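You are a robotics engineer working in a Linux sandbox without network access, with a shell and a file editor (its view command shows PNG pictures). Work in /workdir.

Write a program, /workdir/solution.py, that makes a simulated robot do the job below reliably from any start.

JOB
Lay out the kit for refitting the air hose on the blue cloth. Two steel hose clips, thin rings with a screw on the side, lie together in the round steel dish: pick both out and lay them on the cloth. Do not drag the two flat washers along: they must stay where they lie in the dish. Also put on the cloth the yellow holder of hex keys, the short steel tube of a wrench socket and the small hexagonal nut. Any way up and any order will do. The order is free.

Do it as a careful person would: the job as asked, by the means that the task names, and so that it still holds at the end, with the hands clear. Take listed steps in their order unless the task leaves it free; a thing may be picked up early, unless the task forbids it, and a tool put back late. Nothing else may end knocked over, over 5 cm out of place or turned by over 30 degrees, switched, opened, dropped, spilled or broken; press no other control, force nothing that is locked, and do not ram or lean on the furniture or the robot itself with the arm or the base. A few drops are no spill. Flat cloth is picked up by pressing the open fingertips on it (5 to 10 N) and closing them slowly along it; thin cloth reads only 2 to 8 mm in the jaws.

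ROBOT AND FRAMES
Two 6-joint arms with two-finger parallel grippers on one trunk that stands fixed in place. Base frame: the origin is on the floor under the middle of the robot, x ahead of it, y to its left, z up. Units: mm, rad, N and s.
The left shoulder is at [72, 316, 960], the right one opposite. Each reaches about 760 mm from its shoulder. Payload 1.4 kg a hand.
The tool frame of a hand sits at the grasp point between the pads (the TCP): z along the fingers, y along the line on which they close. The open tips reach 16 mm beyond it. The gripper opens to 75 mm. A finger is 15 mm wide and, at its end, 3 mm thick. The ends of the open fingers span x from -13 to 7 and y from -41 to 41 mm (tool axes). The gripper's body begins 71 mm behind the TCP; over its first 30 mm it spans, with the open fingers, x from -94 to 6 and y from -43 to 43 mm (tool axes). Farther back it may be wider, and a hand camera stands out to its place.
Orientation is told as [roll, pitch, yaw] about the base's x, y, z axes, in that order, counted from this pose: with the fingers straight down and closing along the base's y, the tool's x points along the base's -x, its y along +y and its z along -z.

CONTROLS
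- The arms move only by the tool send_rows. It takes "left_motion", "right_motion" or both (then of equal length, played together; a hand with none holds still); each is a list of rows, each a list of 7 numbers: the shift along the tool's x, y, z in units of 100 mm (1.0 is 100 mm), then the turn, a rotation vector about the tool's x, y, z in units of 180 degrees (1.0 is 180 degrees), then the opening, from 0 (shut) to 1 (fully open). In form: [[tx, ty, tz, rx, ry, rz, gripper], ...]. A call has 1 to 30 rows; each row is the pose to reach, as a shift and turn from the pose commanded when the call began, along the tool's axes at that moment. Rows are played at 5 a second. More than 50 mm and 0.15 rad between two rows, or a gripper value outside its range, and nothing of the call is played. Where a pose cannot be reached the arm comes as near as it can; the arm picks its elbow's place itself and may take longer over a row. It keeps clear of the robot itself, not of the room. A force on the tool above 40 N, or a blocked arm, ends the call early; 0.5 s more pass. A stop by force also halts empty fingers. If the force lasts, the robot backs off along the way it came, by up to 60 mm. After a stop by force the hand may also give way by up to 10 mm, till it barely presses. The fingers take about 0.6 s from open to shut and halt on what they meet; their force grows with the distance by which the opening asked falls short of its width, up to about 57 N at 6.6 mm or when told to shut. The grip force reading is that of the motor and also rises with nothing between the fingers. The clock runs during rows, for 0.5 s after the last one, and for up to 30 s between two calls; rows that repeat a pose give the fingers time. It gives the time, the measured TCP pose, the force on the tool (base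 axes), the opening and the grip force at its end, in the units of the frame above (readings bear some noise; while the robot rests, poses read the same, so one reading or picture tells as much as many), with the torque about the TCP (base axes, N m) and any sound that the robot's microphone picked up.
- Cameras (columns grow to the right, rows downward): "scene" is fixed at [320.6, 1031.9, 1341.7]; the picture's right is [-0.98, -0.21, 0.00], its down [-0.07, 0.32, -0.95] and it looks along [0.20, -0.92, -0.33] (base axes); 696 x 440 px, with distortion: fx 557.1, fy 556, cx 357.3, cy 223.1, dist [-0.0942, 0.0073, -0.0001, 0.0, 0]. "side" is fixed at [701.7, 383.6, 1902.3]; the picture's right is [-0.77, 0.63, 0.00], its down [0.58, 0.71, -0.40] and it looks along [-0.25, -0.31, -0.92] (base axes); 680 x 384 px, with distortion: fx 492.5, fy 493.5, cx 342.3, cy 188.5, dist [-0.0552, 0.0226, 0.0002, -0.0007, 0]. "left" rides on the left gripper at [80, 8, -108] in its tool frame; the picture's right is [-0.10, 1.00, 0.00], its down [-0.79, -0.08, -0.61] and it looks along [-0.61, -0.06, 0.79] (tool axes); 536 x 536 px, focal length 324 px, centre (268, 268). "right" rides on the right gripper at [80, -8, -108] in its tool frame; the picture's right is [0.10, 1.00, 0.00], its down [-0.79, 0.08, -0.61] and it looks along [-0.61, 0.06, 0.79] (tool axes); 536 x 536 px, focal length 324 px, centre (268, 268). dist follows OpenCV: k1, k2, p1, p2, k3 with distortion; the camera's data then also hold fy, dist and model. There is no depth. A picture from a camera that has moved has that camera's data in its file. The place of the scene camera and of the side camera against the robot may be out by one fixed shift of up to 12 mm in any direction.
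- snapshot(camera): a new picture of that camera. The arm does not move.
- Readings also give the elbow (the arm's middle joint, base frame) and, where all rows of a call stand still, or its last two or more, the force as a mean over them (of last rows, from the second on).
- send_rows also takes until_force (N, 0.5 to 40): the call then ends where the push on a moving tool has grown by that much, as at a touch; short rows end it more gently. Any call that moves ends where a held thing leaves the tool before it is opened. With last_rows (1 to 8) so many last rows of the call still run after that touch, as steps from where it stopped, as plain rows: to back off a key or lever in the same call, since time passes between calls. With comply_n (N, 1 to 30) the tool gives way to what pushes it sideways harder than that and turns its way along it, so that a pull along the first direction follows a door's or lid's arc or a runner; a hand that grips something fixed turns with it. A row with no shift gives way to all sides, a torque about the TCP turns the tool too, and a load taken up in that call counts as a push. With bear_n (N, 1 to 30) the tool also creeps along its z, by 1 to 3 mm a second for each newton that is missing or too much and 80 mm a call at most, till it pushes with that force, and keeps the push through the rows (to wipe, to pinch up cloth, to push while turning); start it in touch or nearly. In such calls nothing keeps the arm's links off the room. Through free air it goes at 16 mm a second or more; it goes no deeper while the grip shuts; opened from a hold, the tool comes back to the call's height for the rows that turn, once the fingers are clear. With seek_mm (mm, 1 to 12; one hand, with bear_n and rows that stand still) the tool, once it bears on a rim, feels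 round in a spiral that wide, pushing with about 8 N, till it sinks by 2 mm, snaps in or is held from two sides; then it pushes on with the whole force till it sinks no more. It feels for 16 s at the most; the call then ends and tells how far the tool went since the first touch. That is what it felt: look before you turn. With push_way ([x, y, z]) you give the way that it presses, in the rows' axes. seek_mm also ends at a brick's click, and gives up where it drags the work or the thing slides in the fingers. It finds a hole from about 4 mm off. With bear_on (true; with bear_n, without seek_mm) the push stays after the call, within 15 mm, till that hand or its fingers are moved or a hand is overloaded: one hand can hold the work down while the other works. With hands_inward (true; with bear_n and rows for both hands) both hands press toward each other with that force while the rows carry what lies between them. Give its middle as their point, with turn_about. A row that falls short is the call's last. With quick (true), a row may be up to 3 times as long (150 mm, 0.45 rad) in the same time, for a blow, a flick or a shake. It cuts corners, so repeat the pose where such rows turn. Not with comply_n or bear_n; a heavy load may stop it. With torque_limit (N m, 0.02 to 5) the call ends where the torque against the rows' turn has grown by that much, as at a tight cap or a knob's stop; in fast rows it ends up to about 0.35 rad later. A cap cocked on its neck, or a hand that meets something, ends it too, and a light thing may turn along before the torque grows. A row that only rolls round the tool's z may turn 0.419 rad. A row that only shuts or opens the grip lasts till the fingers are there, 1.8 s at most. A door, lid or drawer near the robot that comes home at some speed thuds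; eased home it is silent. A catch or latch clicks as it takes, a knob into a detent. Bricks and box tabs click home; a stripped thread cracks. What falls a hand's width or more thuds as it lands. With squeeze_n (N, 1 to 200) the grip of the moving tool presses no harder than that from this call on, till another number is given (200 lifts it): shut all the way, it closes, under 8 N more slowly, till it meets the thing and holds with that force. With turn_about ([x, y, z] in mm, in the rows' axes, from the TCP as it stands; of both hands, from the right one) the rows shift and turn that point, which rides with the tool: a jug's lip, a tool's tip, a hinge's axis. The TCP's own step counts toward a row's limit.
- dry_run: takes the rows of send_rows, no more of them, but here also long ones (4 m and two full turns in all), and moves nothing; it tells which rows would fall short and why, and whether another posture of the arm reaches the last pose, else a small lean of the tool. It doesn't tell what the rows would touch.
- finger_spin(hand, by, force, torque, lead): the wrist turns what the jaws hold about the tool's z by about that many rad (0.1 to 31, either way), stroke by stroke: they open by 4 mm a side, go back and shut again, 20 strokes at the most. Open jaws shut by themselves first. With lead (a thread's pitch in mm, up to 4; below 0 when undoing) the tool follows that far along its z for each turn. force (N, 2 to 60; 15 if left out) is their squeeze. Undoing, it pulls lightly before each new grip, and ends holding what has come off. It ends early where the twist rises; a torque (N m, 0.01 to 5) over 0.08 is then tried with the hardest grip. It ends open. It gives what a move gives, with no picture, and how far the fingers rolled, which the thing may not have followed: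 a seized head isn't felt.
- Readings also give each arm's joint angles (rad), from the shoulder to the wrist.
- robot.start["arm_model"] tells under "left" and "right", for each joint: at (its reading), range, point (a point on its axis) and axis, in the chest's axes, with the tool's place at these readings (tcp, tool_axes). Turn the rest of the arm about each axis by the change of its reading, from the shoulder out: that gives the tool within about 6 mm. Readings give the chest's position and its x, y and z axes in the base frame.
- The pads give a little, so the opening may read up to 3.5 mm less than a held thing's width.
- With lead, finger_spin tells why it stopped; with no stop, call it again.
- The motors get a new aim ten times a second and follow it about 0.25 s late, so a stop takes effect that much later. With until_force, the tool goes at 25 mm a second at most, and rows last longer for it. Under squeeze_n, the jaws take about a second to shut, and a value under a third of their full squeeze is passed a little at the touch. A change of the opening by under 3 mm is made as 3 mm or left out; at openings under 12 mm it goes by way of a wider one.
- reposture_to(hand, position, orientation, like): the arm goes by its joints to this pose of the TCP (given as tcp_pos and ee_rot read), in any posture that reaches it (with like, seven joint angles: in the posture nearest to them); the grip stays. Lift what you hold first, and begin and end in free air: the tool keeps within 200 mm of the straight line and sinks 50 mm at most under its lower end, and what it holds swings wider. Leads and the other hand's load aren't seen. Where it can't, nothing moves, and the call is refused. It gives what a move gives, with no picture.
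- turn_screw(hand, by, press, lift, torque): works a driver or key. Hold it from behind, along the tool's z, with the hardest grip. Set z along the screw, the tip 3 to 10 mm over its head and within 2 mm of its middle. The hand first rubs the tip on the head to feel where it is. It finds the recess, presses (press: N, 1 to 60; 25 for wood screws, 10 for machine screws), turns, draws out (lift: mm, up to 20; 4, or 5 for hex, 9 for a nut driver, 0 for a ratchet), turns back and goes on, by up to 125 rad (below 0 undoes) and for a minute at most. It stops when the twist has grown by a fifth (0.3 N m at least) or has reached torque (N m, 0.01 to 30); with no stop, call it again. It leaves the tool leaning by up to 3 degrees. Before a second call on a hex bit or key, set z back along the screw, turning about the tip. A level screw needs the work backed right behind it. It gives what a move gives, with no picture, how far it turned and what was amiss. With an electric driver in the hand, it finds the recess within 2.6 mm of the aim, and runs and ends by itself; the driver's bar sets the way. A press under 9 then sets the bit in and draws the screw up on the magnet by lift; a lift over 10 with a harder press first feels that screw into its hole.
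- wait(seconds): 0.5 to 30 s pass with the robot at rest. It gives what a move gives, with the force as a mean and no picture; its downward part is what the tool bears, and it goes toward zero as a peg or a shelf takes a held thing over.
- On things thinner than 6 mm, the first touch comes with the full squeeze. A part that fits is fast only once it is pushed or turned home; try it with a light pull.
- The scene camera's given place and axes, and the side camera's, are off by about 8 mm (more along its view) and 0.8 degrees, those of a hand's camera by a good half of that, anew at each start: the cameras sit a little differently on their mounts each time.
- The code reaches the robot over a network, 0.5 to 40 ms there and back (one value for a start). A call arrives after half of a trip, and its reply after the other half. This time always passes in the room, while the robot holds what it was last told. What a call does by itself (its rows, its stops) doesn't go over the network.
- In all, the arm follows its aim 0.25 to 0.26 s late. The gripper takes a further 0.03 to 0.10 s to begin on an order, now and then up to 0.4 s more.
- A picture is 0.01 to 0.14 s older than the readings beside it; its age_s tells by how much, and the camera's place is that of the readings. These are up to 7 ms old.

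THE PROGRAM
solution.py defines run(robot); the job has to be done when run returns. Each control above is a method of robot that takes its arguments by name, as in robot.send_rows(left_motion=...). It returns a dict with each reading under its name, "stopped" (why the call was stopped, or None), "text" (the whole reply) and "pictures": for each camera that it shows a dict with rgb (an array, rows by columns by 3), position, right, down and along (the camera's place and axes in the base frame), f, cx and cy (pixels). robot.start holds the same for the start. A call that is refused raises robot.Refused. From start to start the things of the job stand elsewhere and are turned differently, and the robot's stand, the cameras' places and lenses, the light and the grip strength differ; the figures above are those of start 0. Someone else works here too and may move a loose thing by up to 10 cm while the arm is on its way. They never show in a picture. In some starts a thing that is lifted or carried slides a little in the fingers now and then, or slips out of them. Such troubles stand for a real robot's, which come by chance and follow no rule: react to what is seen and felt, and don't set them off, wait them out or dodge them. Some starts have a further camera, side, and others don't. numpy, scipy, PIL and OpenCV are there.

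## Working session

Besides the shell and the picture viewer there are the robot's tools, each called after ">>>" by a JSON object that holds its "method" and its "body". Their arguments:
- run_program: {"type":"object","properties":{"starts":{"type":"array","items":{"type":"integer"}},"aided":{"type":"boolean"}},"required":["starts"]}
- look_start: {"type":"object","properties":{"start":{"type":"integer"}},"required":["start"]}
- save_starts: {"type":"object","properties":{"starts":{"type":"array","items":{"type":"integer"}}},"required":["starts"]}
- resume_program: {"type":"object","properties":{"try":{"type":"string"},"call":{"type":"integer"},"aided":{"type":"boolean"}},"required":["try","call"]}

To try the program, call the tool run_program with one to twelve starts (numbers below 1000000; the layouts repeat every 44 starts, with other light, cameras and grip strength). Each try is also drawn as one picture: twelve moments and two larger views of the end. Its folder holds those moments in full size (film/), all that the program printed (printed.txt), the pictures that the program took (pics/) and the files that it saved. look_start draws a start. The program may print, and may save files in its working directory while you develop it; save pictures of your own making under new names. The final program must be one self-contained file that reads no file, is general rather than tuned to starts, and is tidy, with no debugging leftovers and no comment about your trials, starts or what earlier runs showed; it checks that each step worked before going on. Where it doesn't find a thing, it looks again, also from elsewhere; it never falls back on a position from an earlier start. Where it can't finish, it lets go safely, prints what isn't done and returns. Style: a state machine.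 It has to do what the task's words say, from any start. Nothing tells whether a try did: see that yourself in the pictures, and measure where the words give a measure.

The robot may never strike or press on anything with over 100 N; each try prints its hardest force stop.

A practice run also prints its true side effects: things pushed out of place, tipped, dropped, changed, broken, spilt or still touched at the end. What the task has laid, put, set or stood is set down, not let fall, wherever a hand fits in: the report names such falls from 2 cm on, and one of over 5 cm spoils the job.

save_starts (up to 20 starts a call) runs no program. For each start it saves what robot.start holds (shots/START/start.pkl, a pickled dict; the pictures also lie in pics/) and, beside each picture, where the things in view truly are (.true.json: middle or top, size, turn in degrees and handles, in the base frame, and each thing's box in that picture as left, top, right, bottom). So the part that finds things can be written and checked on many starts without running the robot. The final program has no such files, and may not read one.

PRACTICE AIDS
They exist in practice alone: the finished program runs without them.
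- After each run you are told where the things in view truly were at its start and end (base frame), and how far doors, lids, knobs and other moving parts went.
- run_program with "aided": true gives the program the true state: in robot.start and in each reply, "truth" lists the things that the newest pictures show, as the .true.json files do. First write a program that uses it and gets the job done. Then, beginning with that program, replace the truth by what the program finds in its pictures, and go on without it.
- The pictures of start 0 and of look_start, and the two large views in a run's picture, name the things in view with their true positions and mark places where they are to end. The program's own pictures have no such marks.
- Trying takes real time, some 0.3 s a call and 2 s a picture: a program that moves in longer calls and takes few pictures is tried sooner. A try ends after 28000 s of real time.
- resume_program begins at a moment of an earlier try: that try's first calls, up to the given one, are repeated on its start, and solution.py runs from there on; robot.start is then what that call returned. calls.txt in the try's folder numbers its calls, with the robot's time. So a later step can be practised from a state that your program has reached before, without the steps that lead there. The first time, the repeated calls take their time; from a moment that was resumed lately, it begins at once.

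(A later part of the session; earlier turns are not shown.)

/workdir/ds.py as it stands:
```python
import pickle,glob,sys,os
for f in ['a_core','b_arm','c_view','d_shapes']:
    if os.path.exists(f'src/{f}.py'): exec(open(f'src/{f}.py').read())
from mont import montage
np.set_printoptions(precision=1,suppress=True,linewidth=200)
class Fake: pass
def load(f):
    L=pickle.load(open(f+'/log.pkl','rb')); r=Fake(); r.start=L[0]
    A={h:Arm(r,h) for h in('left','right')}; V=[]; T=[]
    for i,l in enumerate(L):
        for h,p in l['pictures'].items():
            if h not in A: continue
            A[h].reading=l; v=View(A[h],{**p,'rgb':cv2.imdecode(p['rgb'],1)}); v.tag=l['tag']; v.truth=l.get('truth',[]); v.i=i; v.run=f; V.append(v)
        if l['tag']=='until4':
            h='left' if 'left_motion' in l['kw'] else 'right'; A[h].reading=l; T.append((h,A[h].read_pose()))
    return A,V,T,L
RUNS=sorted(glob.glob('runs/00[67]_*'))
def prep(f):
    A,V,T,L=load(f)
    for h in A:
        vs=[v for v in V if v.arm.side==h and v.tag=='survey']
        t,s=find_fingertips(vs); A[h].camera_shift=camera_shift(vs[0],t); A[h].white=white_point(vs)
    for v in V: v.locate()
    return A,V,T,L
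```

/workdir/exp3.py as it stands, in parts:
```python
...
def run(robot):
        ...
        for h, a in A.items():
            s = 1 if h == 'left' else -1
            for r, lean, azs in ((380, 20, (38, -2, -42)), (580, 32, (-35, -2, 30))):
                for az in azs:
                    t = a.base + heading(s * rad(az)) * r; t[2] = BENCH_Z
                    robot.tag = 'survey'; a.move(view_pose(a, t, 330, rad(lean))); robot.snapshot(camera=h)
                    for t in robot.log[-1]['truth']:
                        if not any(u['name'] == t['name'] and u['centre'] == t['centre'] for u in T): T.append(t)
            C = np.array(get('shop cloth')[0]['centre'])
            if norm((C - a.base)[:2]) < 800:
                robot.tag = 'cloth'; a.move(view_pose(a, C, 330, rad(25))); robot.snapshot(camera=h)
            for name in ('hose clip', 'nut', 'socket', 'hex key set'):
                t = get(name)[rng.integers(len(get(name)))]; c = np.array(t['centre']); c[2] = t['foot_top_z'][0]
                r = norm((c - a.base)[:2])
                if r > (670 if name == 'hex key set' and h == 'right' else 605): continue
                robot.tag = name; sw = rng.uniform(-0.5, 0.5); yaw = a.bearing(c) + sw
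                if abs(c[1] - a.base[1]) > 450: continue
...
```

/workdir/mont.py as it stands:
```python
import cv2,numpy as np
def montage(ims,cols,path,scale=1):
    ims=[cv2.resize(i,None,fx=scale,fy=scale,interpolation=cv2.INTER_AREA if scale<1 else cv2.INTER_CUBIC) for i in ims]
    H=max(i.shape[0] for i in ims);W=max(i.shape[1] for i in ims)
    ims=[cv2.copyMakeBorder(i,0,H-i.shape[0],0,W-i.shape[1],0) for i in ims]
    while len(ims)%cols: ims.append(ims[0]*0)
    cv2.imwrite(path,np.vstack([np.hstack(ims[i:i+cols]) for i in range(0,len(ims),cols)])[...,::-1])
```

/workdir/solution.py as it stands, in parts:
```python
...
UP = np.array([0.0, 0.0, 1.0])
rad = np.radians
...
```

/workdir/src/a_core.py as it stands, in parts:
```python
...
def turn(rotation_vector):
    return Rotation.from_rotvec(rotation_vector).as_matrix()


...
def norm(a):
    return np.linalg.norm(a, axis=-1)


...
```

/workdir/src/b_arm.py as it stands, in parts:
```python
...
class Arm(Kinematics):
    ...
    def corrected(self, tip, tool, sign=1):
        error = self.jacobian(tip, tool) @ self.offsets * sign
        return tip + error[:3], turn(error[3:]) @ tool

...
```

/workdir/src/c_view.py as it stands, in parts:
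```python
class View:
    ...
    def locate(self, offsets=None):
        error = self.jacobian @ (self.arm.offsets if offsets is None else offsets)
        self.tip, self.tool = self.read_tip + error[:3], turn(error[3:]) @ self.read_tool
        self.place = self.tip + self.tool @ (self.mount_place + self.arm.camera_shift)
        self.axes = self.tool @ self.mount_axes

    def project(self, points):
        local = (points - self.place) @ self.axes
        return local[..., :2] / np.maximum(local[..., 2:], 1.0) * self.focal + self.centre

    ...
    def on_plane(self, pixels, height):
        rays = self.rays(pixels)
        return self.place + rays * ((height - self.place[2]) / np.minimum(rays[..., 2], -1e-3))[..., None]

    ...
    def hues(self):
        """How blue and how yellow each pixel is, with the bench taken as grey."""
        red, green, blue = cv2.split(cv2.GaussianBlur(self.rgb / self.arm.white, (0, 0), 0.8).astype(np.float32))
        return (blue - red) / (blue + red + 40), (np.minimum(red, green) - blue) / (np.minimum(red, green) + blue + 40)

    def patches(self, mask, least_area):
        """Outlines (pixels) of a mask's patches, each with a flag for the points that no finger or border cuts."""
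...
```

View /workdir/mine/m0.png

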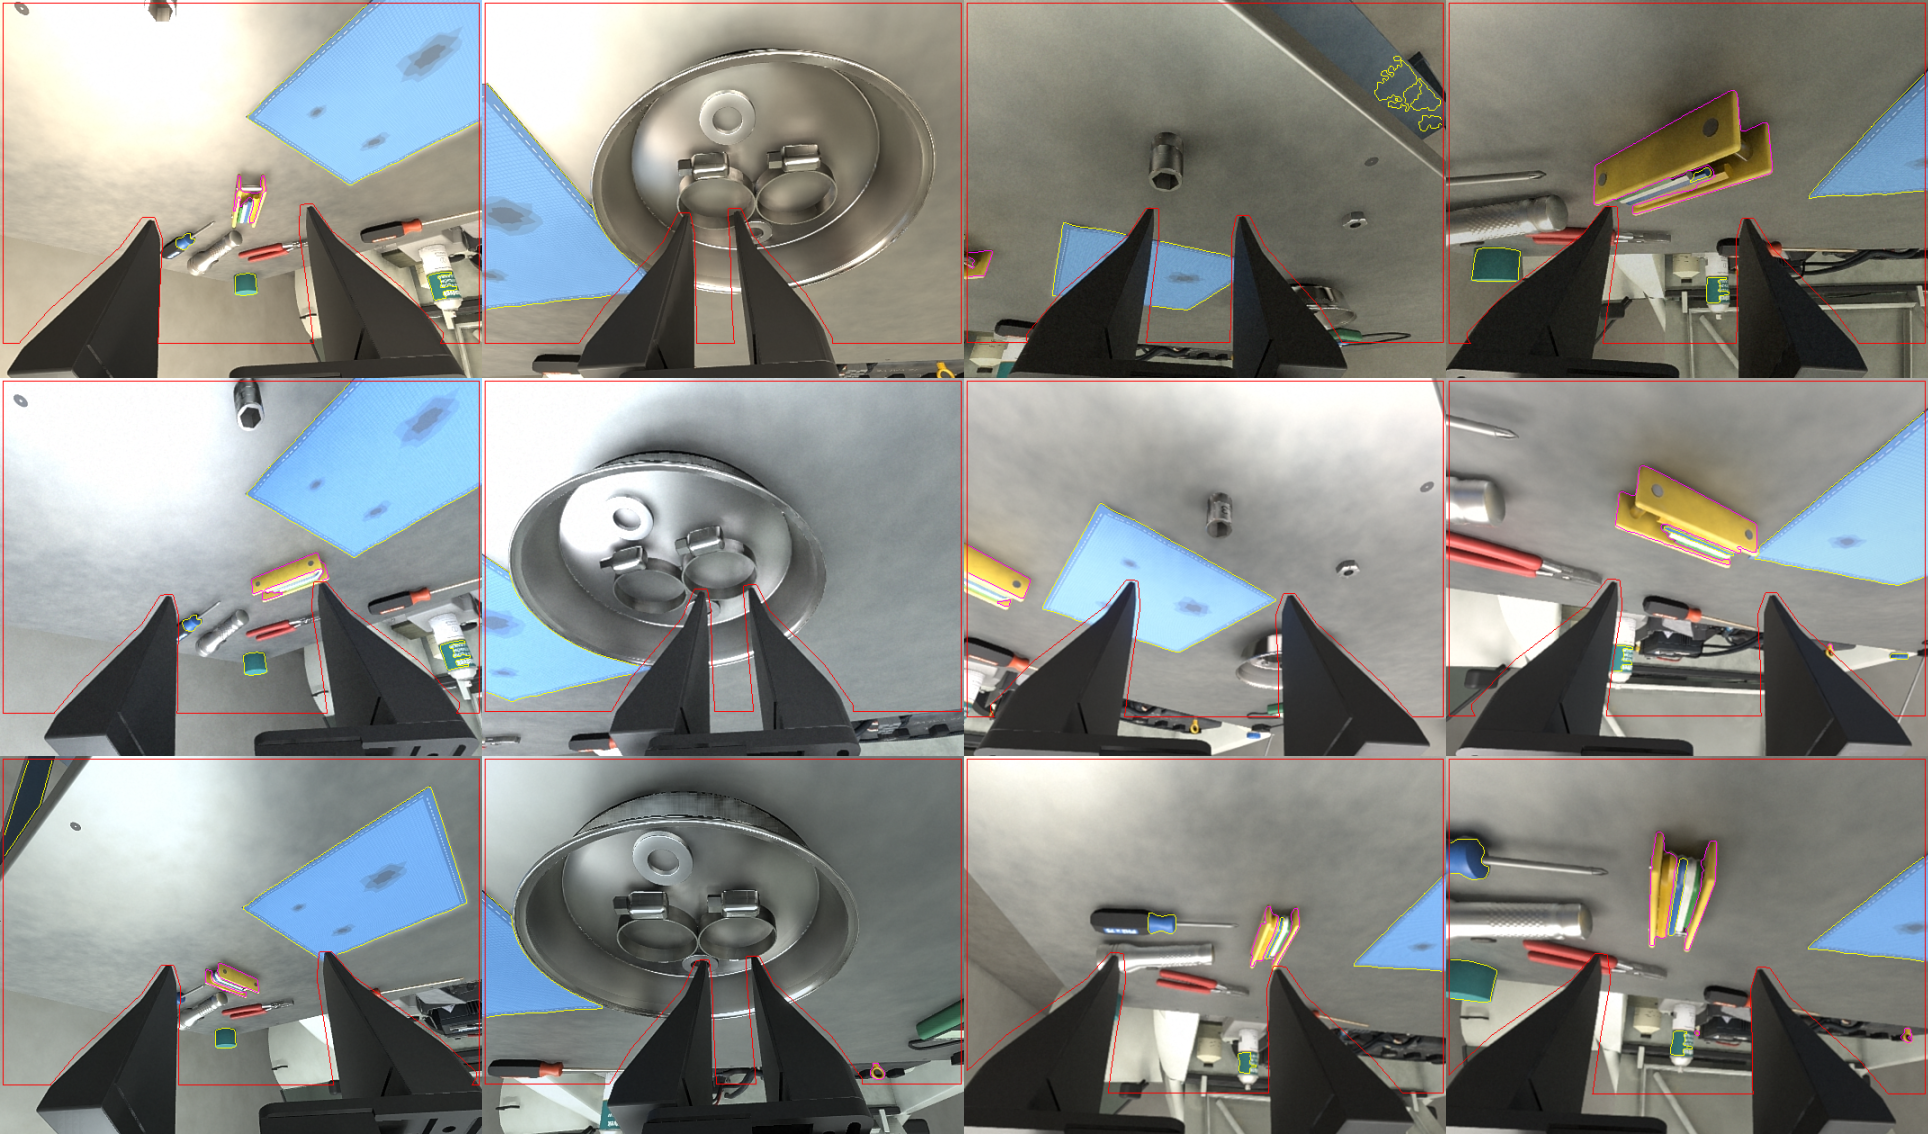

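```bash
cd /workdir; cat > t4.py <<'E'
from ds import *
SQ=np.array([[1,1,0],[-1,1,0],[-1,-1,0],[1,-1,0.]])
def corners(c,half=99.5,z=881.5): return SQ*half@turn(UP*c[2]).T+[c[0],c[1],z]
def edge_res(v,pts,C):
    P=v.project(C); X=(C-v.place)@v.axes
    N=np.cross(X,np.roll(X,-1,0)); N/=norm(N[:,:2])[:,None]
    d=np.c_[(pts-v.centre),np.full(len(pts),v.focal)]@N.T
    d*=np.sign(np.r_[v.project(C.mean(0))-v.centre,v.focal]@N.T)
    return d.min(1)
out=[];ALL=[]
for f in RUNS:
    A,V,T,L=prep(f)
    cl=[t for t in L[0]['truth'] if t['name']=='shop cloth'][0]; c0=np.r_[cl['centre'][:2],rad(6.3)]
    for h,a in A.items():
        obs=[]
        for v in V:
            if v.arm is not a or (v.tag not in('survey','cloth') and 'all' not in sys.argv): continue
            v.locate()
            pts=[c[ok] for c,ok in v.patches(v.hues[0]>0.12,300) if norm(np.median(v.on_plane(c,881),0)[:2]-c0[:2])<130]
            if pts:
                pts=np.vstack(pts); obs.append((v,pts[::12]))
        sig=rad([1,1,1,1.5,1.5,2])
        free='free' in sys.argv
        def res(x):
            C=corners(c0+x[6:9]*free); r=[]
            for v,p in obs:
                v.locate(x[:6]*sig); r.append(edge_res(v,p,C)+0.5)
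            return np.r_[np.concatenate(r)/1.5,x[:6],x[6:9]/[30,30,.1]]
        r=least_squares(res,np.zeros(9),loss='cauchy',x_scale=[1]*6+[10,10,.02])
        r=least_squares(res,r.x,loss='cauchy',f_scale=0.7,x_scale=[1]*6+[10,10,.02])
        a.offsets=r.x[:6]*sig
        tz=[a.corrected(*p)[0][2]-880 for hh,p in T if hh==h]
        print(f[5:],h,len(obs),np.degrees(a.offsets),r.x[6:8],'res %.2f'%(np.median(np.abs(r.fun[:-9]))*1.5),'touch',np.array(tz),np.array([p[0][2]-880 for hh,p in T if hh==h]))
        out+=tz; ALL.append(np.degrees(a.offsets))
print(np.mean(out),np.std(out),np.std(ALL,0),np.mean(ALL,0))
E
python3 t4.py all; python3 t4.py free | tail -1;  python3 t4.py  | tail -1
```

```text
006_start0 left 14 [ 0.3  0.2 -0.6  1.4  0.9  0.1] [0. 0.] res 0.69 touch [4.3] [4.3]
006_start0 right 7 [ 1.1  0.1  0.2 -0.1  2.7  3.1] [0. 0.] res 0.79 touch [0.6] [2.6]
006_start2 left 8 [ 2.   0.3  0.   3.4  2.7 -2.9] [0. 0.] res 1.49 touch [3.6] [11.5]
006_start2 right 14 [-0.8  1.2 -1.8  3.1 -1.6 -0.8] [0. 0.] res 1.41 touch [1.5] [5.6]
006_start4 left 13 [-1.5 -1.3  1.4 -3.1 -1.  -0.9] [0. 0.] res 2.34 touch [-2.] [-7.2]
006_start4 right 11 [ 0.4 -0.2 -0.3  0.   1.5  2. ] [0. 0.] res 0.88 touch [0.5] [-2.3]
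007_start11 left 14 [ 0.2  0.3 -0.5  1.4  1.1  1.2] [0. 0.] res 0.91 touch [2.2] [3.]
007_start11 right 10 [-0.6 -1.3  3.3 -6.2 -2.5  3.7] [0. 0.] res 2.90 touch [17.] [17.6]
007_start12 left 14 [ 0.2  0.7 -0.9  1.7  0.7  5.3] [0. 0.] res 1.44 touch [3.4] [5.5]
007_start12 right 8 [-0.3  0.4 -1.1  1.4  0.5  3.2] [0. 0.] res 1.07 touch [3.5] [2.]
007_start24 left 13 [ 0.5 -0.4  0.4 -1.   1.6  2.6] [0. 0.] res 1.60 touch [-0.8] [-2.7]
007_start24 right 13 [-1.2  4.6 -6.8  8.9 -1.7  0.6] [0. 0.] res 4.81 touch [12.2] [18.9]
007_start25 left 14 [ 0.2 -0.1  0.1 -0.7  1.3  0.9] [0. 0.] res 0.98 touch [-1.4] [-2.2]
007_start25 right 11 [ 0.6  0.7 -2.   2.7  1.5 -2.8] [0. 0.] res 0.91 touch [8.1] [5.5]
007_start3 left 10 [-0.1  0.5 -0.8 -0.9  0.2 -0.2] [0. 0.] res 1.08 touch [-1.3] [-3.6]
007_start3 right 15 [ 0.8 -0.6  0.4 -1.2  1.4 -0.3] [0. 0.] res 1.12 touch [0.4] [-3.1]
007_start30 left 14 [-1.1 -0.6  0.7 -2.5 -2.6  1.3] [0. 0.] res 1.28 touch [-2.2] [-5.4]
007_start30 right 10 [ 0.2  1.1 -1.5  1.1  0.3 -4. ] [0. 0.] res 1.22 touch [-16.] [-15.4]
007_start39 left 14 [-0.8  0.  -0.5  0.2 -2.  -3.8] [0. 0.] res 0.67 touch [3.2] [0.9]
007_start39 right 6 [-0.   0.9 -1.1  1.6  0.6  0.6] [0. 0.] res 0.62 touch [2.3] [4.1]
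007_start5 left 11 [ 0.2 -0.2  0.1  0.7  1.8  1.3] [0. 0.] res 0.96 touch [22.8] [22.9]
007_start5 right 5 [ 0.1  0.6 -1.1  1.1  0.8  2. ] [0. 0.] res 0.61 touch [-6.] [-6.8]
007_start7 left 14 [-0.   0.2 -0.9  0.2 -0.9 -3.2] [0. 0.] res 1.12 touch [3.1] [-0.2]
007_start7 right 8 [-0.9 -0.4  0.6 -0.8 -2.6 -2.5] [0. 0.] res 0.88 touch [-1.2] [-1.4]
007_start8 left 5 [ 1.8 -0.1  0.8  2.   1.8 -0.8] [0. 0.] res 0.57 touch [2.3] [9.4]
007_start8 right 15 [-0.7  0.  -0.8  0.2 -1.7 -0.4] [0. 0.] res 0.79 touch [2.1] [-2.]
2.396853983409301 7.009059590914437 [0.8 1.1 1.7 2.6 1.6 2.4] [ 0.   0.3 -0.5  0.6  0.2  0.2]
2.857301007336953 7.802492093823877 [0.1 1.8 2.3 2.7 1.4 2.5] [-0.   0.3 -0.6  0.5  0.1  0.2]
4.852503689879575 8.101955722885432 [0.6 1.9 3.1 2.7 1.3 2.5] [-0.   0.5 -1.5  1.4  0.1  0.1]
```

```bash
cd /workdir; ls; ls src runs; wc -l src/*; cat src/a_core.py
```

```text
ana1.py
ana2.py
ana3.py
ana4.py
ds.py
exp1.py
exp2.py
exp3.py
exp_base.py
kin.py
mine
mont.py
pics
runs
shots
solution.py
src
start0
t1.py
t2.py
t3.py
t4.py
t_kin.py
tools_list.py
tools_list2.py
runs:
004_start1
005_start10
005_start19
005_start25
005_start7
006_start0
006_start2
006_start4
007_start11
007_start12
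007_start24
007_start25
007_start3
007_start30
007_start39
007_start5
007_start7
007_start8

src:
a_core.py
b_arm.py
c_view.py
x_log.py
  101 src/a_core.py
   80 src/b_arm.py
  101 src/c_view.py
   20 src/x_log.py
  302 total
from functools import cached_property

import cv2
import numpy as np
from scipy.optimize import least_squares
from scipy.spatial.transform import Rotation

BENCH_Z = 880.0
FULL_OPENING = 75.0
TIP = np.array([6.0, 0.0, 16.0])
FINGERS_DOWN = np.diag([-1.0, 1.0, -1.0])
FINGER = np.array([[[x, y, z] for x in (0, -depth) for y in (0, thick)]
                   for z, depth, thick in ((0, 13, 3), (-22, 26, 7), (-55, 50, 22), (-72, 60, 26))], float)
UP = np.array([0.0, 0.0, 1.0])
rad = np.radians


def turn(rotation_vector):
    return Rotation.from_rotvec(rotation_vector).as_matrix()


def turn_between(a, b):
    """The rotation vector, in a's own axes, that takes the axes a to b."""
    return Rotation.from_matrix(a.T @ b).as_rotvec()


def hand_axes(yaw, lean, roll=0.0):
    """Tool axes of a hand that faces yaw, leans forward by lean and is rolled about its heading."""
    angles = np.stack(np.broadcast_arrays(yaw, roll, -np.asarray(lean)), -1)
    return Rotation.from_euler("ZXY", angles).as_matrix() @ FINGERS_DOWN


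def heading(angle):
    angle = np.asarray(angle, float)
    return np.stack([np.cos(angle), np.sin(angle), np.zeros_like(angle)], -1)


def dot(a, b):
    return np.sum(a * b, axis=-1)


def norm(a):
    return np.linalg.norm(a, axis=-1)


class Kinematics:
    """Closed-form joint angles of one arm; a pose is a fingertip place and the tool's axes."""

    def __init__(self, start, side):
        model = start["arm_model"][side]
        real = [i for i, axis in enumerate(model["axis"]) if any(axis)]
        chest = np.array(start["chest axes"]).T
        points = np.array(model["point"])[real] @ chest.T + start["chest position"]
        axes = np.array(model["axis"])[real] @ chest.T
        tool = Rotation.from_matrix(chest @ np.array(model["tool_axes"]).T).as_matrix()
        tip = chest @ model["tcp"] + start["chest position"] + tool @ TIP
        wrist = points[5] + axes[5] * dot(points[4] - points[5], axes[5])
        self.base = np.array([points[0][0], points[0][1], points[1][2]])
        self.wrist_in_tool = tool.T @ (wrist - tip)
        self.shoulder_out = norm(points[1] - self.base)
        self.links = norm(np.diff([points[1], points[2], points[3], wrist], axis=0))
        angles, own_axes, _ = self.solve(tip, tool)
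        ends = np.array(model["range"])[real] - np.array(model["at"])[real, None]
        self.limits = np.sort(angles[:, None] + ends * np.sign(dot(own_axes, axes))[:, None], axis=1)
        self.limits[2, 0] = 0.0

    def solve(self, tip, tool):
        """Joint angles (the elbow's is 0 when stretched), joint axes and points on those axes."""
        upper, fore, last = self.links
        wrist = tip + tool @ self.wrist_in_tool
        away = wrist - self.base
        swing = np.arctan2(away[..., 1], away[..., 0])
        out, across = heading(swing), heading(swing + np.pi / 2)
        x, y, z = np.moveaxis(tool, -1, 0)
        pitch = np.arctan2(dot(z, out), z[..., 2]) % (2 * np.pi)
        link = out * np.sin(pitch)[..., None] + UP * np.cos(pitch)[..., None]
        shoulder = self.base + out * self.shoulder_out
        span = wrist - last * link - shoulder
        bend = np.arccos(np.clip((dot(span, span) - upper**2 - fore**2) / (2 * upper * fore), -1, 1))
        rise = np.arctan2(dot(span, out), span[..., 2]) - np.arctan2(fore * np.sin(bend), upper + fore * np.cos(bend))
        elbow = shoulder + upper * (out * np.sin(rise)[..., None] + UP * np.cos(rise)[..., None])
        fifth = np.cross(across, link)
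        angles = [swing, rise, bend, pitch - rise - bend, -np.arcsin(np.clip(dot(z, across), -1, 1)),
                  np.arctan2(-dot(fifth, y), dot(fifth, x))]
        axes = np.broadcast_arrays(UP, across, across, across, fifth, z)
        points = np.broadcast_arrays(self.base, shoulder, elbow, shoulder + span, wrist, wrist)
        return np.stack(angles, -1), np.stack(axes, -2), np.stack(points, -2)

    def reaches(self, tip, tool, bend=0.45, margin=0.08):
        angles = self.solve(tip, tool)[0]
        inside = (angles > self.limits[:, 0] + margin) & (angles < self.limits[:, 1] - margin)
        return inside.all(-1) & (angles[..., 2] > bend)

    def jacobian(self, tip, tool):
        """Shift (rows 0-2) and turn (rows 3-5) of the fingertips per radian of each joint."""
        _, axes, points = self.solve(tip, tool)
        return np.vstack([np.cross(axes, tip - points).T, axes.T])

    def bearing(self, place):
        away = np.asarray(place) - self.base
        return np.arctan2(away[..., 1], away[..., 0])
```

```bash
cd /workdir; cat src/b_arm.py src/c_view.py src/x_log.py; cat exp3.py ds.py mont.py t4.py
```

```text
def angles_of(tool, near_yaw):
    """Yaw (the one nearest to near_yaw), lean and roll of the tool's axes."""
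    yaw, roll, back = Rotation.from_matrix(tool @ FINGERS_DOWN).as_euler("ZXY")
    return np.array([near_yaw + (yaw - near_yaw + np.pi) % (2 * np.pi) - np.pi, -back, roll])


class Arm(Kinematics):
    """One arm. Its poses are [x, y, z, yaw, lean, roll] of the fingertips, corrected by what its camera saw."""

    def __init__(self, robot, side):
        super().__init__(robot.start, side)
        self.robot, self.side = robot, side
        self.reading = robot.start
        self.offsets = np.zeros(6)
        self.opening = FULL_OPENING
        self.command = self.read_pose()
        self.camera_shift = np.zeros(3)
        self.white = np.ones(3)
        self.stopped = None

    def read_pose(self):
        tool = Rotation.from_euler("xyz", self.reading[self.side + "_ee_rot"]).as_matrix() @ FINGERS_DOWN
        return self.reading[self.side + "_tcp_pos"] + tool @ TIP, tool

    def corrected(self, tip, tool, sign=1):
        error = self.jacobian(tip, tool) @ self.offsets * sign
        return tip + error[:3], turn(error[3:]) @ tool

    def as_read(self, pose):
        tip, tool = pose[:3], hand_axes(*pose[3:])
        guess = self.corrected(tip, tool, -1)
        error = self.jacobian(*guess) @ self.offsets
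        return tip - error[:3], turn(-error[3:]) @ tool

    def as_pose(self, tip, tool):
        tip, tool = self.corrected(tip, tool)
        return np.r_[tip, angles_of(tool, self.bearing(tip))]

    @property
    def pose(self):
        return self.as_pose(*self.read_pose())

    @property
    def aim(self):
        return self.as_pose(*self.command)

    @property
    def width(self):
        return self.reading[self.side + "_grip_width"]

    def play(self, poses, **options):
        """Sends poses (as read) as rows; False if the call was stopped."""
        for first in range(0, len(poses), 30):
            tip0, tool0 = self.command
            rows = [[*(tool0.T @ (tip - tool @ TIP - tip0) + TIP) / 100, *turn_between(tool0, tool) / np.pi,
                     self.opening / FULL_OPENING] for tip, tool in poses[first:first + 30]]
            self.reading = self.robot.send_rows(**{self.side + "_motion": np.array(rows).tolist()}, **options)
            self.command = poses[first:first + 30][-1]
            self.stopped = self.reading["stopped"]
            if self.stopped or norm(self.read_pose()[0] - self.command[0]) > 20:
                self.command = self.read_pose()
            if self.stopped:
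                return False
        return True

    def move(self, *waypoints, step=40.0, **options):
        """Goes through the waypoints in straight lines, by at most step mm a row."""
        poses, here = [], self.aim
        for there in waypoints:
            there = np.array(there, float)
            rows = max(1, np.ceil(norm(there[:3] - here[:3]) / step), np.ceil(np.abs(there[3:] - here[3:]).sum() / 0.13))
            poses += [self.as_read(here + (there - here) * k / rows) for k in range(1, int(rows) + 1)]
            here = there
        return self.play(poses, **options)

    def set_opening(self, opening, **options):
        self.opening = float(np.clip(opening, 0, FULL_OPENING))
        return self.play([self.command] * 2, **options)


class View:
    """A hand camera's picture, with the place that the arm's present calibration gives it."""

    def __init__(self, arm, picture):
        self.arm, self.rgb, self.width = arm, picture["rgb"], arm.width
        self.focal, self.centre = picture["f"], np.array([picture["cx"], picture["cy"]]) - 0.5
        self.read_tip, self.read_tool = arm.read_pose()
        self.jacobian = arm.jacobian(self.read_tip, self.read_tool)
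        self.mount_place = self.read_tool.T @ (picture["position"] - self.read_tip)
        self.mount_axes = self.read_tool.T @ np.array([picture[k] for k in ("right", "down", "along")]).T
        self.locate()

    def locate(self, offsets=None):
        error = self.jacobian @ (self.arm.offsets if offsets is None else offsets)
        self.tip, self.tool = self.read_tip + error[:3], turn(error[3:]) @ self.read_tool
        self.place = self.tip + self.tool @ (self.mount_place + self.arm.camera_shift)
        self.axes = self.tool @ self.mount_axes

    def project(self, points):
        local = (points - self.place) @ self.axes
        return local[..., :2] / np.maximum(local[..., 2:], 1.0) * self.focal + self.centre

    def rays(self, pixels):
        flat = (pixels - self.centre) / self.focal
        return np.concatenate([flat, np.ones_like(flat[..., :1])], -1) @ self.axes.T

    def on_plane(self, pixels, height):
        rays = self.rays(pixels)
        return self.place + rays * ((height - self.place[2]) / np.minimum(rays[..., 2], -1e-3))[..., None]

    @cached_property
    def clear(self):
        """1 where the hand's own fingers and body do not hide the room."""
        mask = np.ones(self.rgb.shape[:2], np.uint8)
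        for side in (-1, 1):
            for part in (FINGER[:2], FINGER[1:]):
                corners = (part.reshape(-1, 3) + [0, self.width / 2, 0]) * [1, side, 1]
                pixels = self.project(self.tip + corners @ self.tool.T)
                cv2.fillConvexPoly(mask, cv2.convexHull(np.round(pixels).astype(np.int32)), 0)
        mask[int(self.project(self.tip + self.tool @ FINGER[-1, 0])[1]):] = 0
        return cv2.erode(mask, np.ones((7, 7), np.uint8), borderValue=0)

    @cached_property
    def hues(self):
        """How blue and how yellow each pixel is, with the bench taken as grey."""
        red, green, blue = cv2.split(cv2.GaussianBlur(self.rgb / self.arm.white, (0, 0), 0.8).astype(np.float32))
        return (blue - red) / (blue + red + 40), (np.minimum(red, green) - blue) / (np.minimum(red, green) + blue + 40)

    def patches(self, mask, least_area):
        """Outlines (pixels) of a mask's patches, each with a flag for the points that no finger or border cuts."""
        mask = cv2.morphologyEx(mask.astype(np.uint8) & self.clear, cv2.MORPH_OPEN, np.ones((3, 3), np.uint8))
        inner = cv2.erode(self.clear, np.ones((5, 5), np.uint8))
        outlines = [c[:, 0] for c in cv2.findContours(mask, cv2.RETR_EXTERNAL, cv2.CHAIN_APPROX_NONE)[0]
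                    if cv2.contourArea(c) >= least_area]
        return [(c.astype(float), inner[c[:, 1], c[:, 0]] > 0) for c in outlines]


def white_point(views):
    """The camera's colour cast, from the bench that fills most of its pictures."""
    pixels = np.vstack([v.rgb[:200:4, ::4].reshape(-1, 3) for v in views]).astype(float)
    pixels = pixels[(pixels.min(1) > 50) & (pixels.max(1) < 240)]
    return np.median(pixels / pixels.mean(1, keepdims=True), axis=0)


def sample(image, pixels):
    """The image's values at sub-pixel places, 0 outside of it."""
    flat = pixels.reshape(-1, 2).astype(np.float32)
    spare = -len(flat) % 1024
    grid = np.pad(flat, ((0, spare), (0, 0))).reshape(-1, 1024, 2)
    values = cv2.remap(image, grid, None, cv2.INTER_LINEAR)
    return values.reshape(-1, *image.shape[2:])[:len(flat)].reshape(*pixels.shape[:-1], *image.shape[2:])


def find_fingertips(views):
    """Pixels of the two open fingers' tips, and how clearly they stand out (0 to 1)."""
    view = views[0]
    grey = np.percentile([v.rgb.mean(2) for v in views], 70, axis=0).astype(np.float32)
    grey = np.log(cv2.GaussianBlur(grey, (0, 0), 0.7) + 10)
    tips, scores = [], []
    for side in (-1, 1):
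        outline = np.array([[-12, 0, 0], [0, 0, 0], [0, 2.9, 0], [1, 6, -20]]) + [0, view.width / 2, 0]
        outline = view.project(view.tip + (outline * [1, side, 1]) @ view.tool.T)
        spots, normals = [], []
        for a, b, count in zip(outline, outline[1:], (10, 6, 12)):
            spots += list(np.linspace(a, b, count))
            normals += [np.array([b[1] - a[1], a[0] - b[0]]) / norm(b - a) * side] * count
        shifts = np.stack(np.meshgrid(*[np.arange(-24, 24, 0.34)] * 2), -1).reshape(-1, 1, 2)
        step = sample(grey, spots + 1.2 * np.array(normals) + shifts) - sample(grey, spots - 1.2 * np.array(normals) + shifts)
        score = np.tanh(step / 0.8).mean(1)
        tips.append(outline[1:3].mean(0) + shifts[score.argmax(), 0])
        scores.append(score.max())
    return np.array(tips), min(scores)


def camera_shift(view, tips):
    """How far the camera truly sits from its given place on the hand (tool axes), told by the fingertips."""
    rays = view.rays(tips) @ view.tool
    ranges = np.linalg.lstsq(np.c_[-rays[0], rays[1]], [0, view.width + 2.9, 0], rcond=None)[0]
    return -(rays * ranges[:, None]).mean(0) - view.mount_place


import pickle, time
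class Logged:
    def __init__(s, robot):
        s.r = robot; s.start = robot.start; s.Refused = robot.Refused; s.log = []; s.tag = 'start'; s.last = {}; s.note('start', {}, robot.start)
    def note(s, name, kw, rep):
        d = {k: v for k, v in rep.items() if k not in ('text', 'pictures')}
        if name != 'snapshot': s.last = dict(d); s.last.pop('truth', None)
        d = {**s.last, **d}
        d['pictures'] = {c: {**p, 'rgb': cv2.imencode('.png', p['rgb'])[1]} for c, p in rep.get('pictures', {}).items()} if name != 'start' else {}
        d['call'] = name; d['kw'] = kw; d['tag'] = s.tag; d['text'] = rep.get('text', '')[:300]
        s.log.append(d)
    def __getattr__(s, name):
        f = getattr(s.r, name)
        def g(**kw):
            rep = f(**kw); s.note(name, kw, rep); return rep
        return g
    def save(s):
        pickle.dump(s.log, open('log.pkl', 'wb'))

def view_pose(arm, target, distance, lean, swing=0.0):
    yaw = arm.bearing(target) + swing
    for lean in np.arange(lean, rad(60), rad(2)):
        tool = hand_axes(yaw, lean)
        ray = tool @ np.array([-np.sin(rad(16)), 0, np.cos(rad(16))])
        tip = target - ray * distance - tool @ (np.array([80, 0, -108]) - TIP)
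        if arm.reaches(tip, tool, 0.35): return np.r_[tip, yaw, lean, 0]

def run(robot):
    robot = Logged(robot)
    A = {h: Arm(robot, h) for h in ('left', 'right')}
    T = robot.start['truth']; get = lambda n: [t for t in T if t['name'] == n]
    rng = np.random.default_rng(int(robot.start['pictures']['scene']['position'][0] * 10) % 100000)
    try:
        park = {}
        for h, a in A.items():
            s = 1 if h == 'left' else -1
            p = a.aim; park[h] = np.r_[a.base[:2] + heading(s * rad(40))[:2] * 270, 1040, s * rad(40), rad(15), 0]
            a.move(p + [-8, 0, 110, 0, 0, 0], park[h])
        for h, a in A.items():
            s = 1 if h == 'left' else -1
            for r, lean, azs in ((380, 20, (38, -2, -42)), (580, 32, (-35, -2, 30))):
                for az in azs:
                    t = a.base + heading(s * rad(az)) * r; t[2] = BENCH_Z
                    robot.tag = 'survey'; a.move(view_pose(a, t, 330, rad(lean))); robot.snapshot(camera=h)
                    for t in robot.log[-1]['truth']:
                        if not any(u['name'] == t['name'] and u['centre'] == t['centre'] for u in T): T.append(t)
            C = np.array(get('shop cloth')[0]['centre'])
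            if norm((C - a.base)[:2]) < 800:
                robot.tag = 'cloth'; a.move(view_pose(a, C, 330, rad(25))); robot.snapshot(camera=h)
            for name in ('hose clip', 'nut', 'socket', 'hex key set'):
                t = get(name)[rng.integers(len(get(name)))]; c = np.array(t['centre']); c[2] = t['foot_top_z'][0]
                r = norm((c - a.base)[:2])
                if r > (670 if name == 'hex key set' and h == 'right' else 605): continue
                robot.tag = name; sw = rng.uniform(-0.5, 0.5); yaw = a.bearing(c) + sw
                if abs(c[1] - a.base[1]) > 450: continue
                a.move(view_pose(a, c, 230, rad(20), sw)); robot.snapshot(camera=h)
                for lean in np.arange(rad(rng.uniform(10, 25)), rad(48), rad(2)):
                    if a.reaches(c, hand_axes(yaw, lean)) and a.reaches(c + UP * 70, hand_axes(yaw, lean), 0.3): break
                else: continue
                a.opening = {'hose clip': 22, 'nut': 40, 'socket': 42, 'hex key set': 65}[name]
                for dz in (70, {'hose clip': 32, 'nut': 26, 'socket': 46, 'hex key set': 46}[name]):
                    a.move(np.r_[c + UP * dz, yaw, lean, 0], step=25); robot.snapshot(camera=h)
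                a.opening = 75; a.move(np.r_[c + UP * 80, yaw, lean, 0])
            if TOUCH:
                G = np.array([[x, a.base[1] + y, BENCH_Z] for x in range(420, 560, 20) for y in range(-200, 200, 20)])
                O = np.array([t['centre'] for t in T if t['centre'][2] > 870]); rr = np.array([140 if t['name'] == 'shop cloth' else max(t.get('size', [0])) / 2 for t in T if t['centre'][2] > 870])
                g = G[(norm((G[:, None] - O)[..., :2]) - rr).min(1).argmax()]
                yaw = a.bearing(g); lean = rad(30); P = lambda z: np.r_[g + UP * z, yaw, lean, 0]
                robot.tag = 'go'; a.opening = 40; a.move(P(90), P(20))
                robot.tag = 'until4'; a.move(P(-20), step=5, until_force=4); robot.tag = 'go'
                a.opening = 75; a.move(P(90))
            a.move(park[h])
    finally:
        robot.save()
import pickle,glob,sys,os
for f in ['a_core','b_arm','c_view','d_shapes']:
    if os.path.exists(f'src/{f}.py'): exec(open(f'src/{f}.py').read())
from mont import montage
np.set_printoptions(precision=1,suppress=True,linewidth=200)
class Fake: pass
def load(f):
    L=pickle.load(open(f+'/log.pkl','rb')); r=Fake(); r.start=L[0]
    A={h:Arm(r,h) for h in('left','right')}; V=[]; T=[]
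    for i,l in enumerate(L):
        for h,p in l['pictures'].items():
            if h not in A: continue
            A[h].reading=l; v=View(A[h],{**p,'rgb':cv2.imdecode(p['rgb'],1)}); v.tag=l['tag']; v.truth=l.get('truth',[]); v.i=i; v.run=f; V.append(v)
        if l['tag']=='until4':
            h='left' if 'left_motion' in l['kw'] else 'right'; A[h].reading=l; T.append((h,A[h].read_pose()))
    return A,V,T,L
RUNS=sorted(glob.glob('runs/00[67]_*'))
def prep(f):
    A,V,T,L=load(f)
    for h in A:
        vs=[v for v in V if v.arm.side==h and v.tag=='survey']
        t,s=find_fingertips(vs); A[h].camera_shift=camera_shift(vs[0],t); A[h].white=white_point(vs)
    for v in V: v.locate()
    return A,V,T,L
import cv2,numpy as np
def montage(ims,cols,path,scale=1):
    ims=[cv2.resize(i,None,fx=scale,fy=scale,interpolation=cv2.INTER_AREA if scale<1 else cv2.INTER_CUBIC) for i in ims]
    H=max(i.shape[0] for i in ims);W=max(i.shape[1] for i in ims)
    ims=[cv2.copyMakeBorder(i,0,H-i.shape[0],0,W-i.shape[1],0) for i in ims]
    while len(ims)%cols: ims.append(ims[0]*0)
    cv2.imwrite(path,np.vstack([np.hstack(ims[i:i+cols]) for i in range(0,len(ims),cols)])[...,::-1])
from ds import *
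SQ=np.array([[1,1,0],[-1,1,0],[-1,-1,0],[1,-1,0.]])
def corners(c,half=99.5,z=881.5): return SQ*half@turn(UP*c[2]).T+[c[0],c[1],z]
def edge_res(v,pts,C):
    P=v.project(C); X=(C-v.place)@v.axes
    N=np.cross(X,np.roll(X,-1,0)); N/=norm(N[:,:2])[:,None]
    d=np.c_[(pts-v.centre),np.full(len(pts),v.focal)]@N.T
    d*=np.sign(np.r_[v.project(C.mean(0))-v.centre,v.focal]@N.T)
    return d.min(1)
out=[];ALL=[]
for f in RUNS:
    A,V,T,L=prep(f)
    cl=[t for t in L[0]['truth'] if t['name']=='shop cloth'][0]; c0=np.r_[cl['centre'][:2],rad(6.3)]
    for h,a in A.items():
        obs=[]
        for v in V:
            if v.arm is not a or (v.tag not in('survey','cloth') and 'all' not in sys.argv): continue
            v.locate()
            pts=[c[ok] for c,ok in v.patches(v.hues[0]>0.12,300) if norm(np.median(v.on_plane(c,881),0)[:2]-c0[:2])<130]
            if pts:
                pts=np.vstack(pts); obs.append((v,pts[::12]))
        sig=rad([1,1,1,1.5,1.5,2])
        free='free' in sys.argv
        def res(x):
            C=corners(c0+x[6:9]*free); r=[]
            for v,p in obs:
                v.locate(x[:6]*sig); r.append(edge_res(v,p,C)+0.5)
            return np.r_[np.concatenate(r)/1.5,x[:6],x[6:9]/[30,30,.1]]
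        r=least_squares(res,np.zeros(9),loss='cauchy',x_scale=[1]*6+[10,10,.02])
        r=least_squares(res,r.x,loss='cauchy',f_scale=0.7,x_scale=[1]*6+[10,10,.02])
        a.offsets=r.x[:6]*sig
        tz=[a.corrected(*p)[0][2]-880 for hh,p in T if hh==h]
        print(f[5:],h,len(obs),np.degrees(a.offsets),r.x[6:8],'res %.2f'%(np.median(np.abs(r.fun[:-9]))*1.5),'touch',np.array(tz),np.array([p[0][2]-880 for hh,p in T if hh==h]))
        out+=tz; ALL.append(np.degrees(a.offsets))
print(np.mean(out),np.std(out),np.std(ALL,0),np.mean(ALL,0))
```

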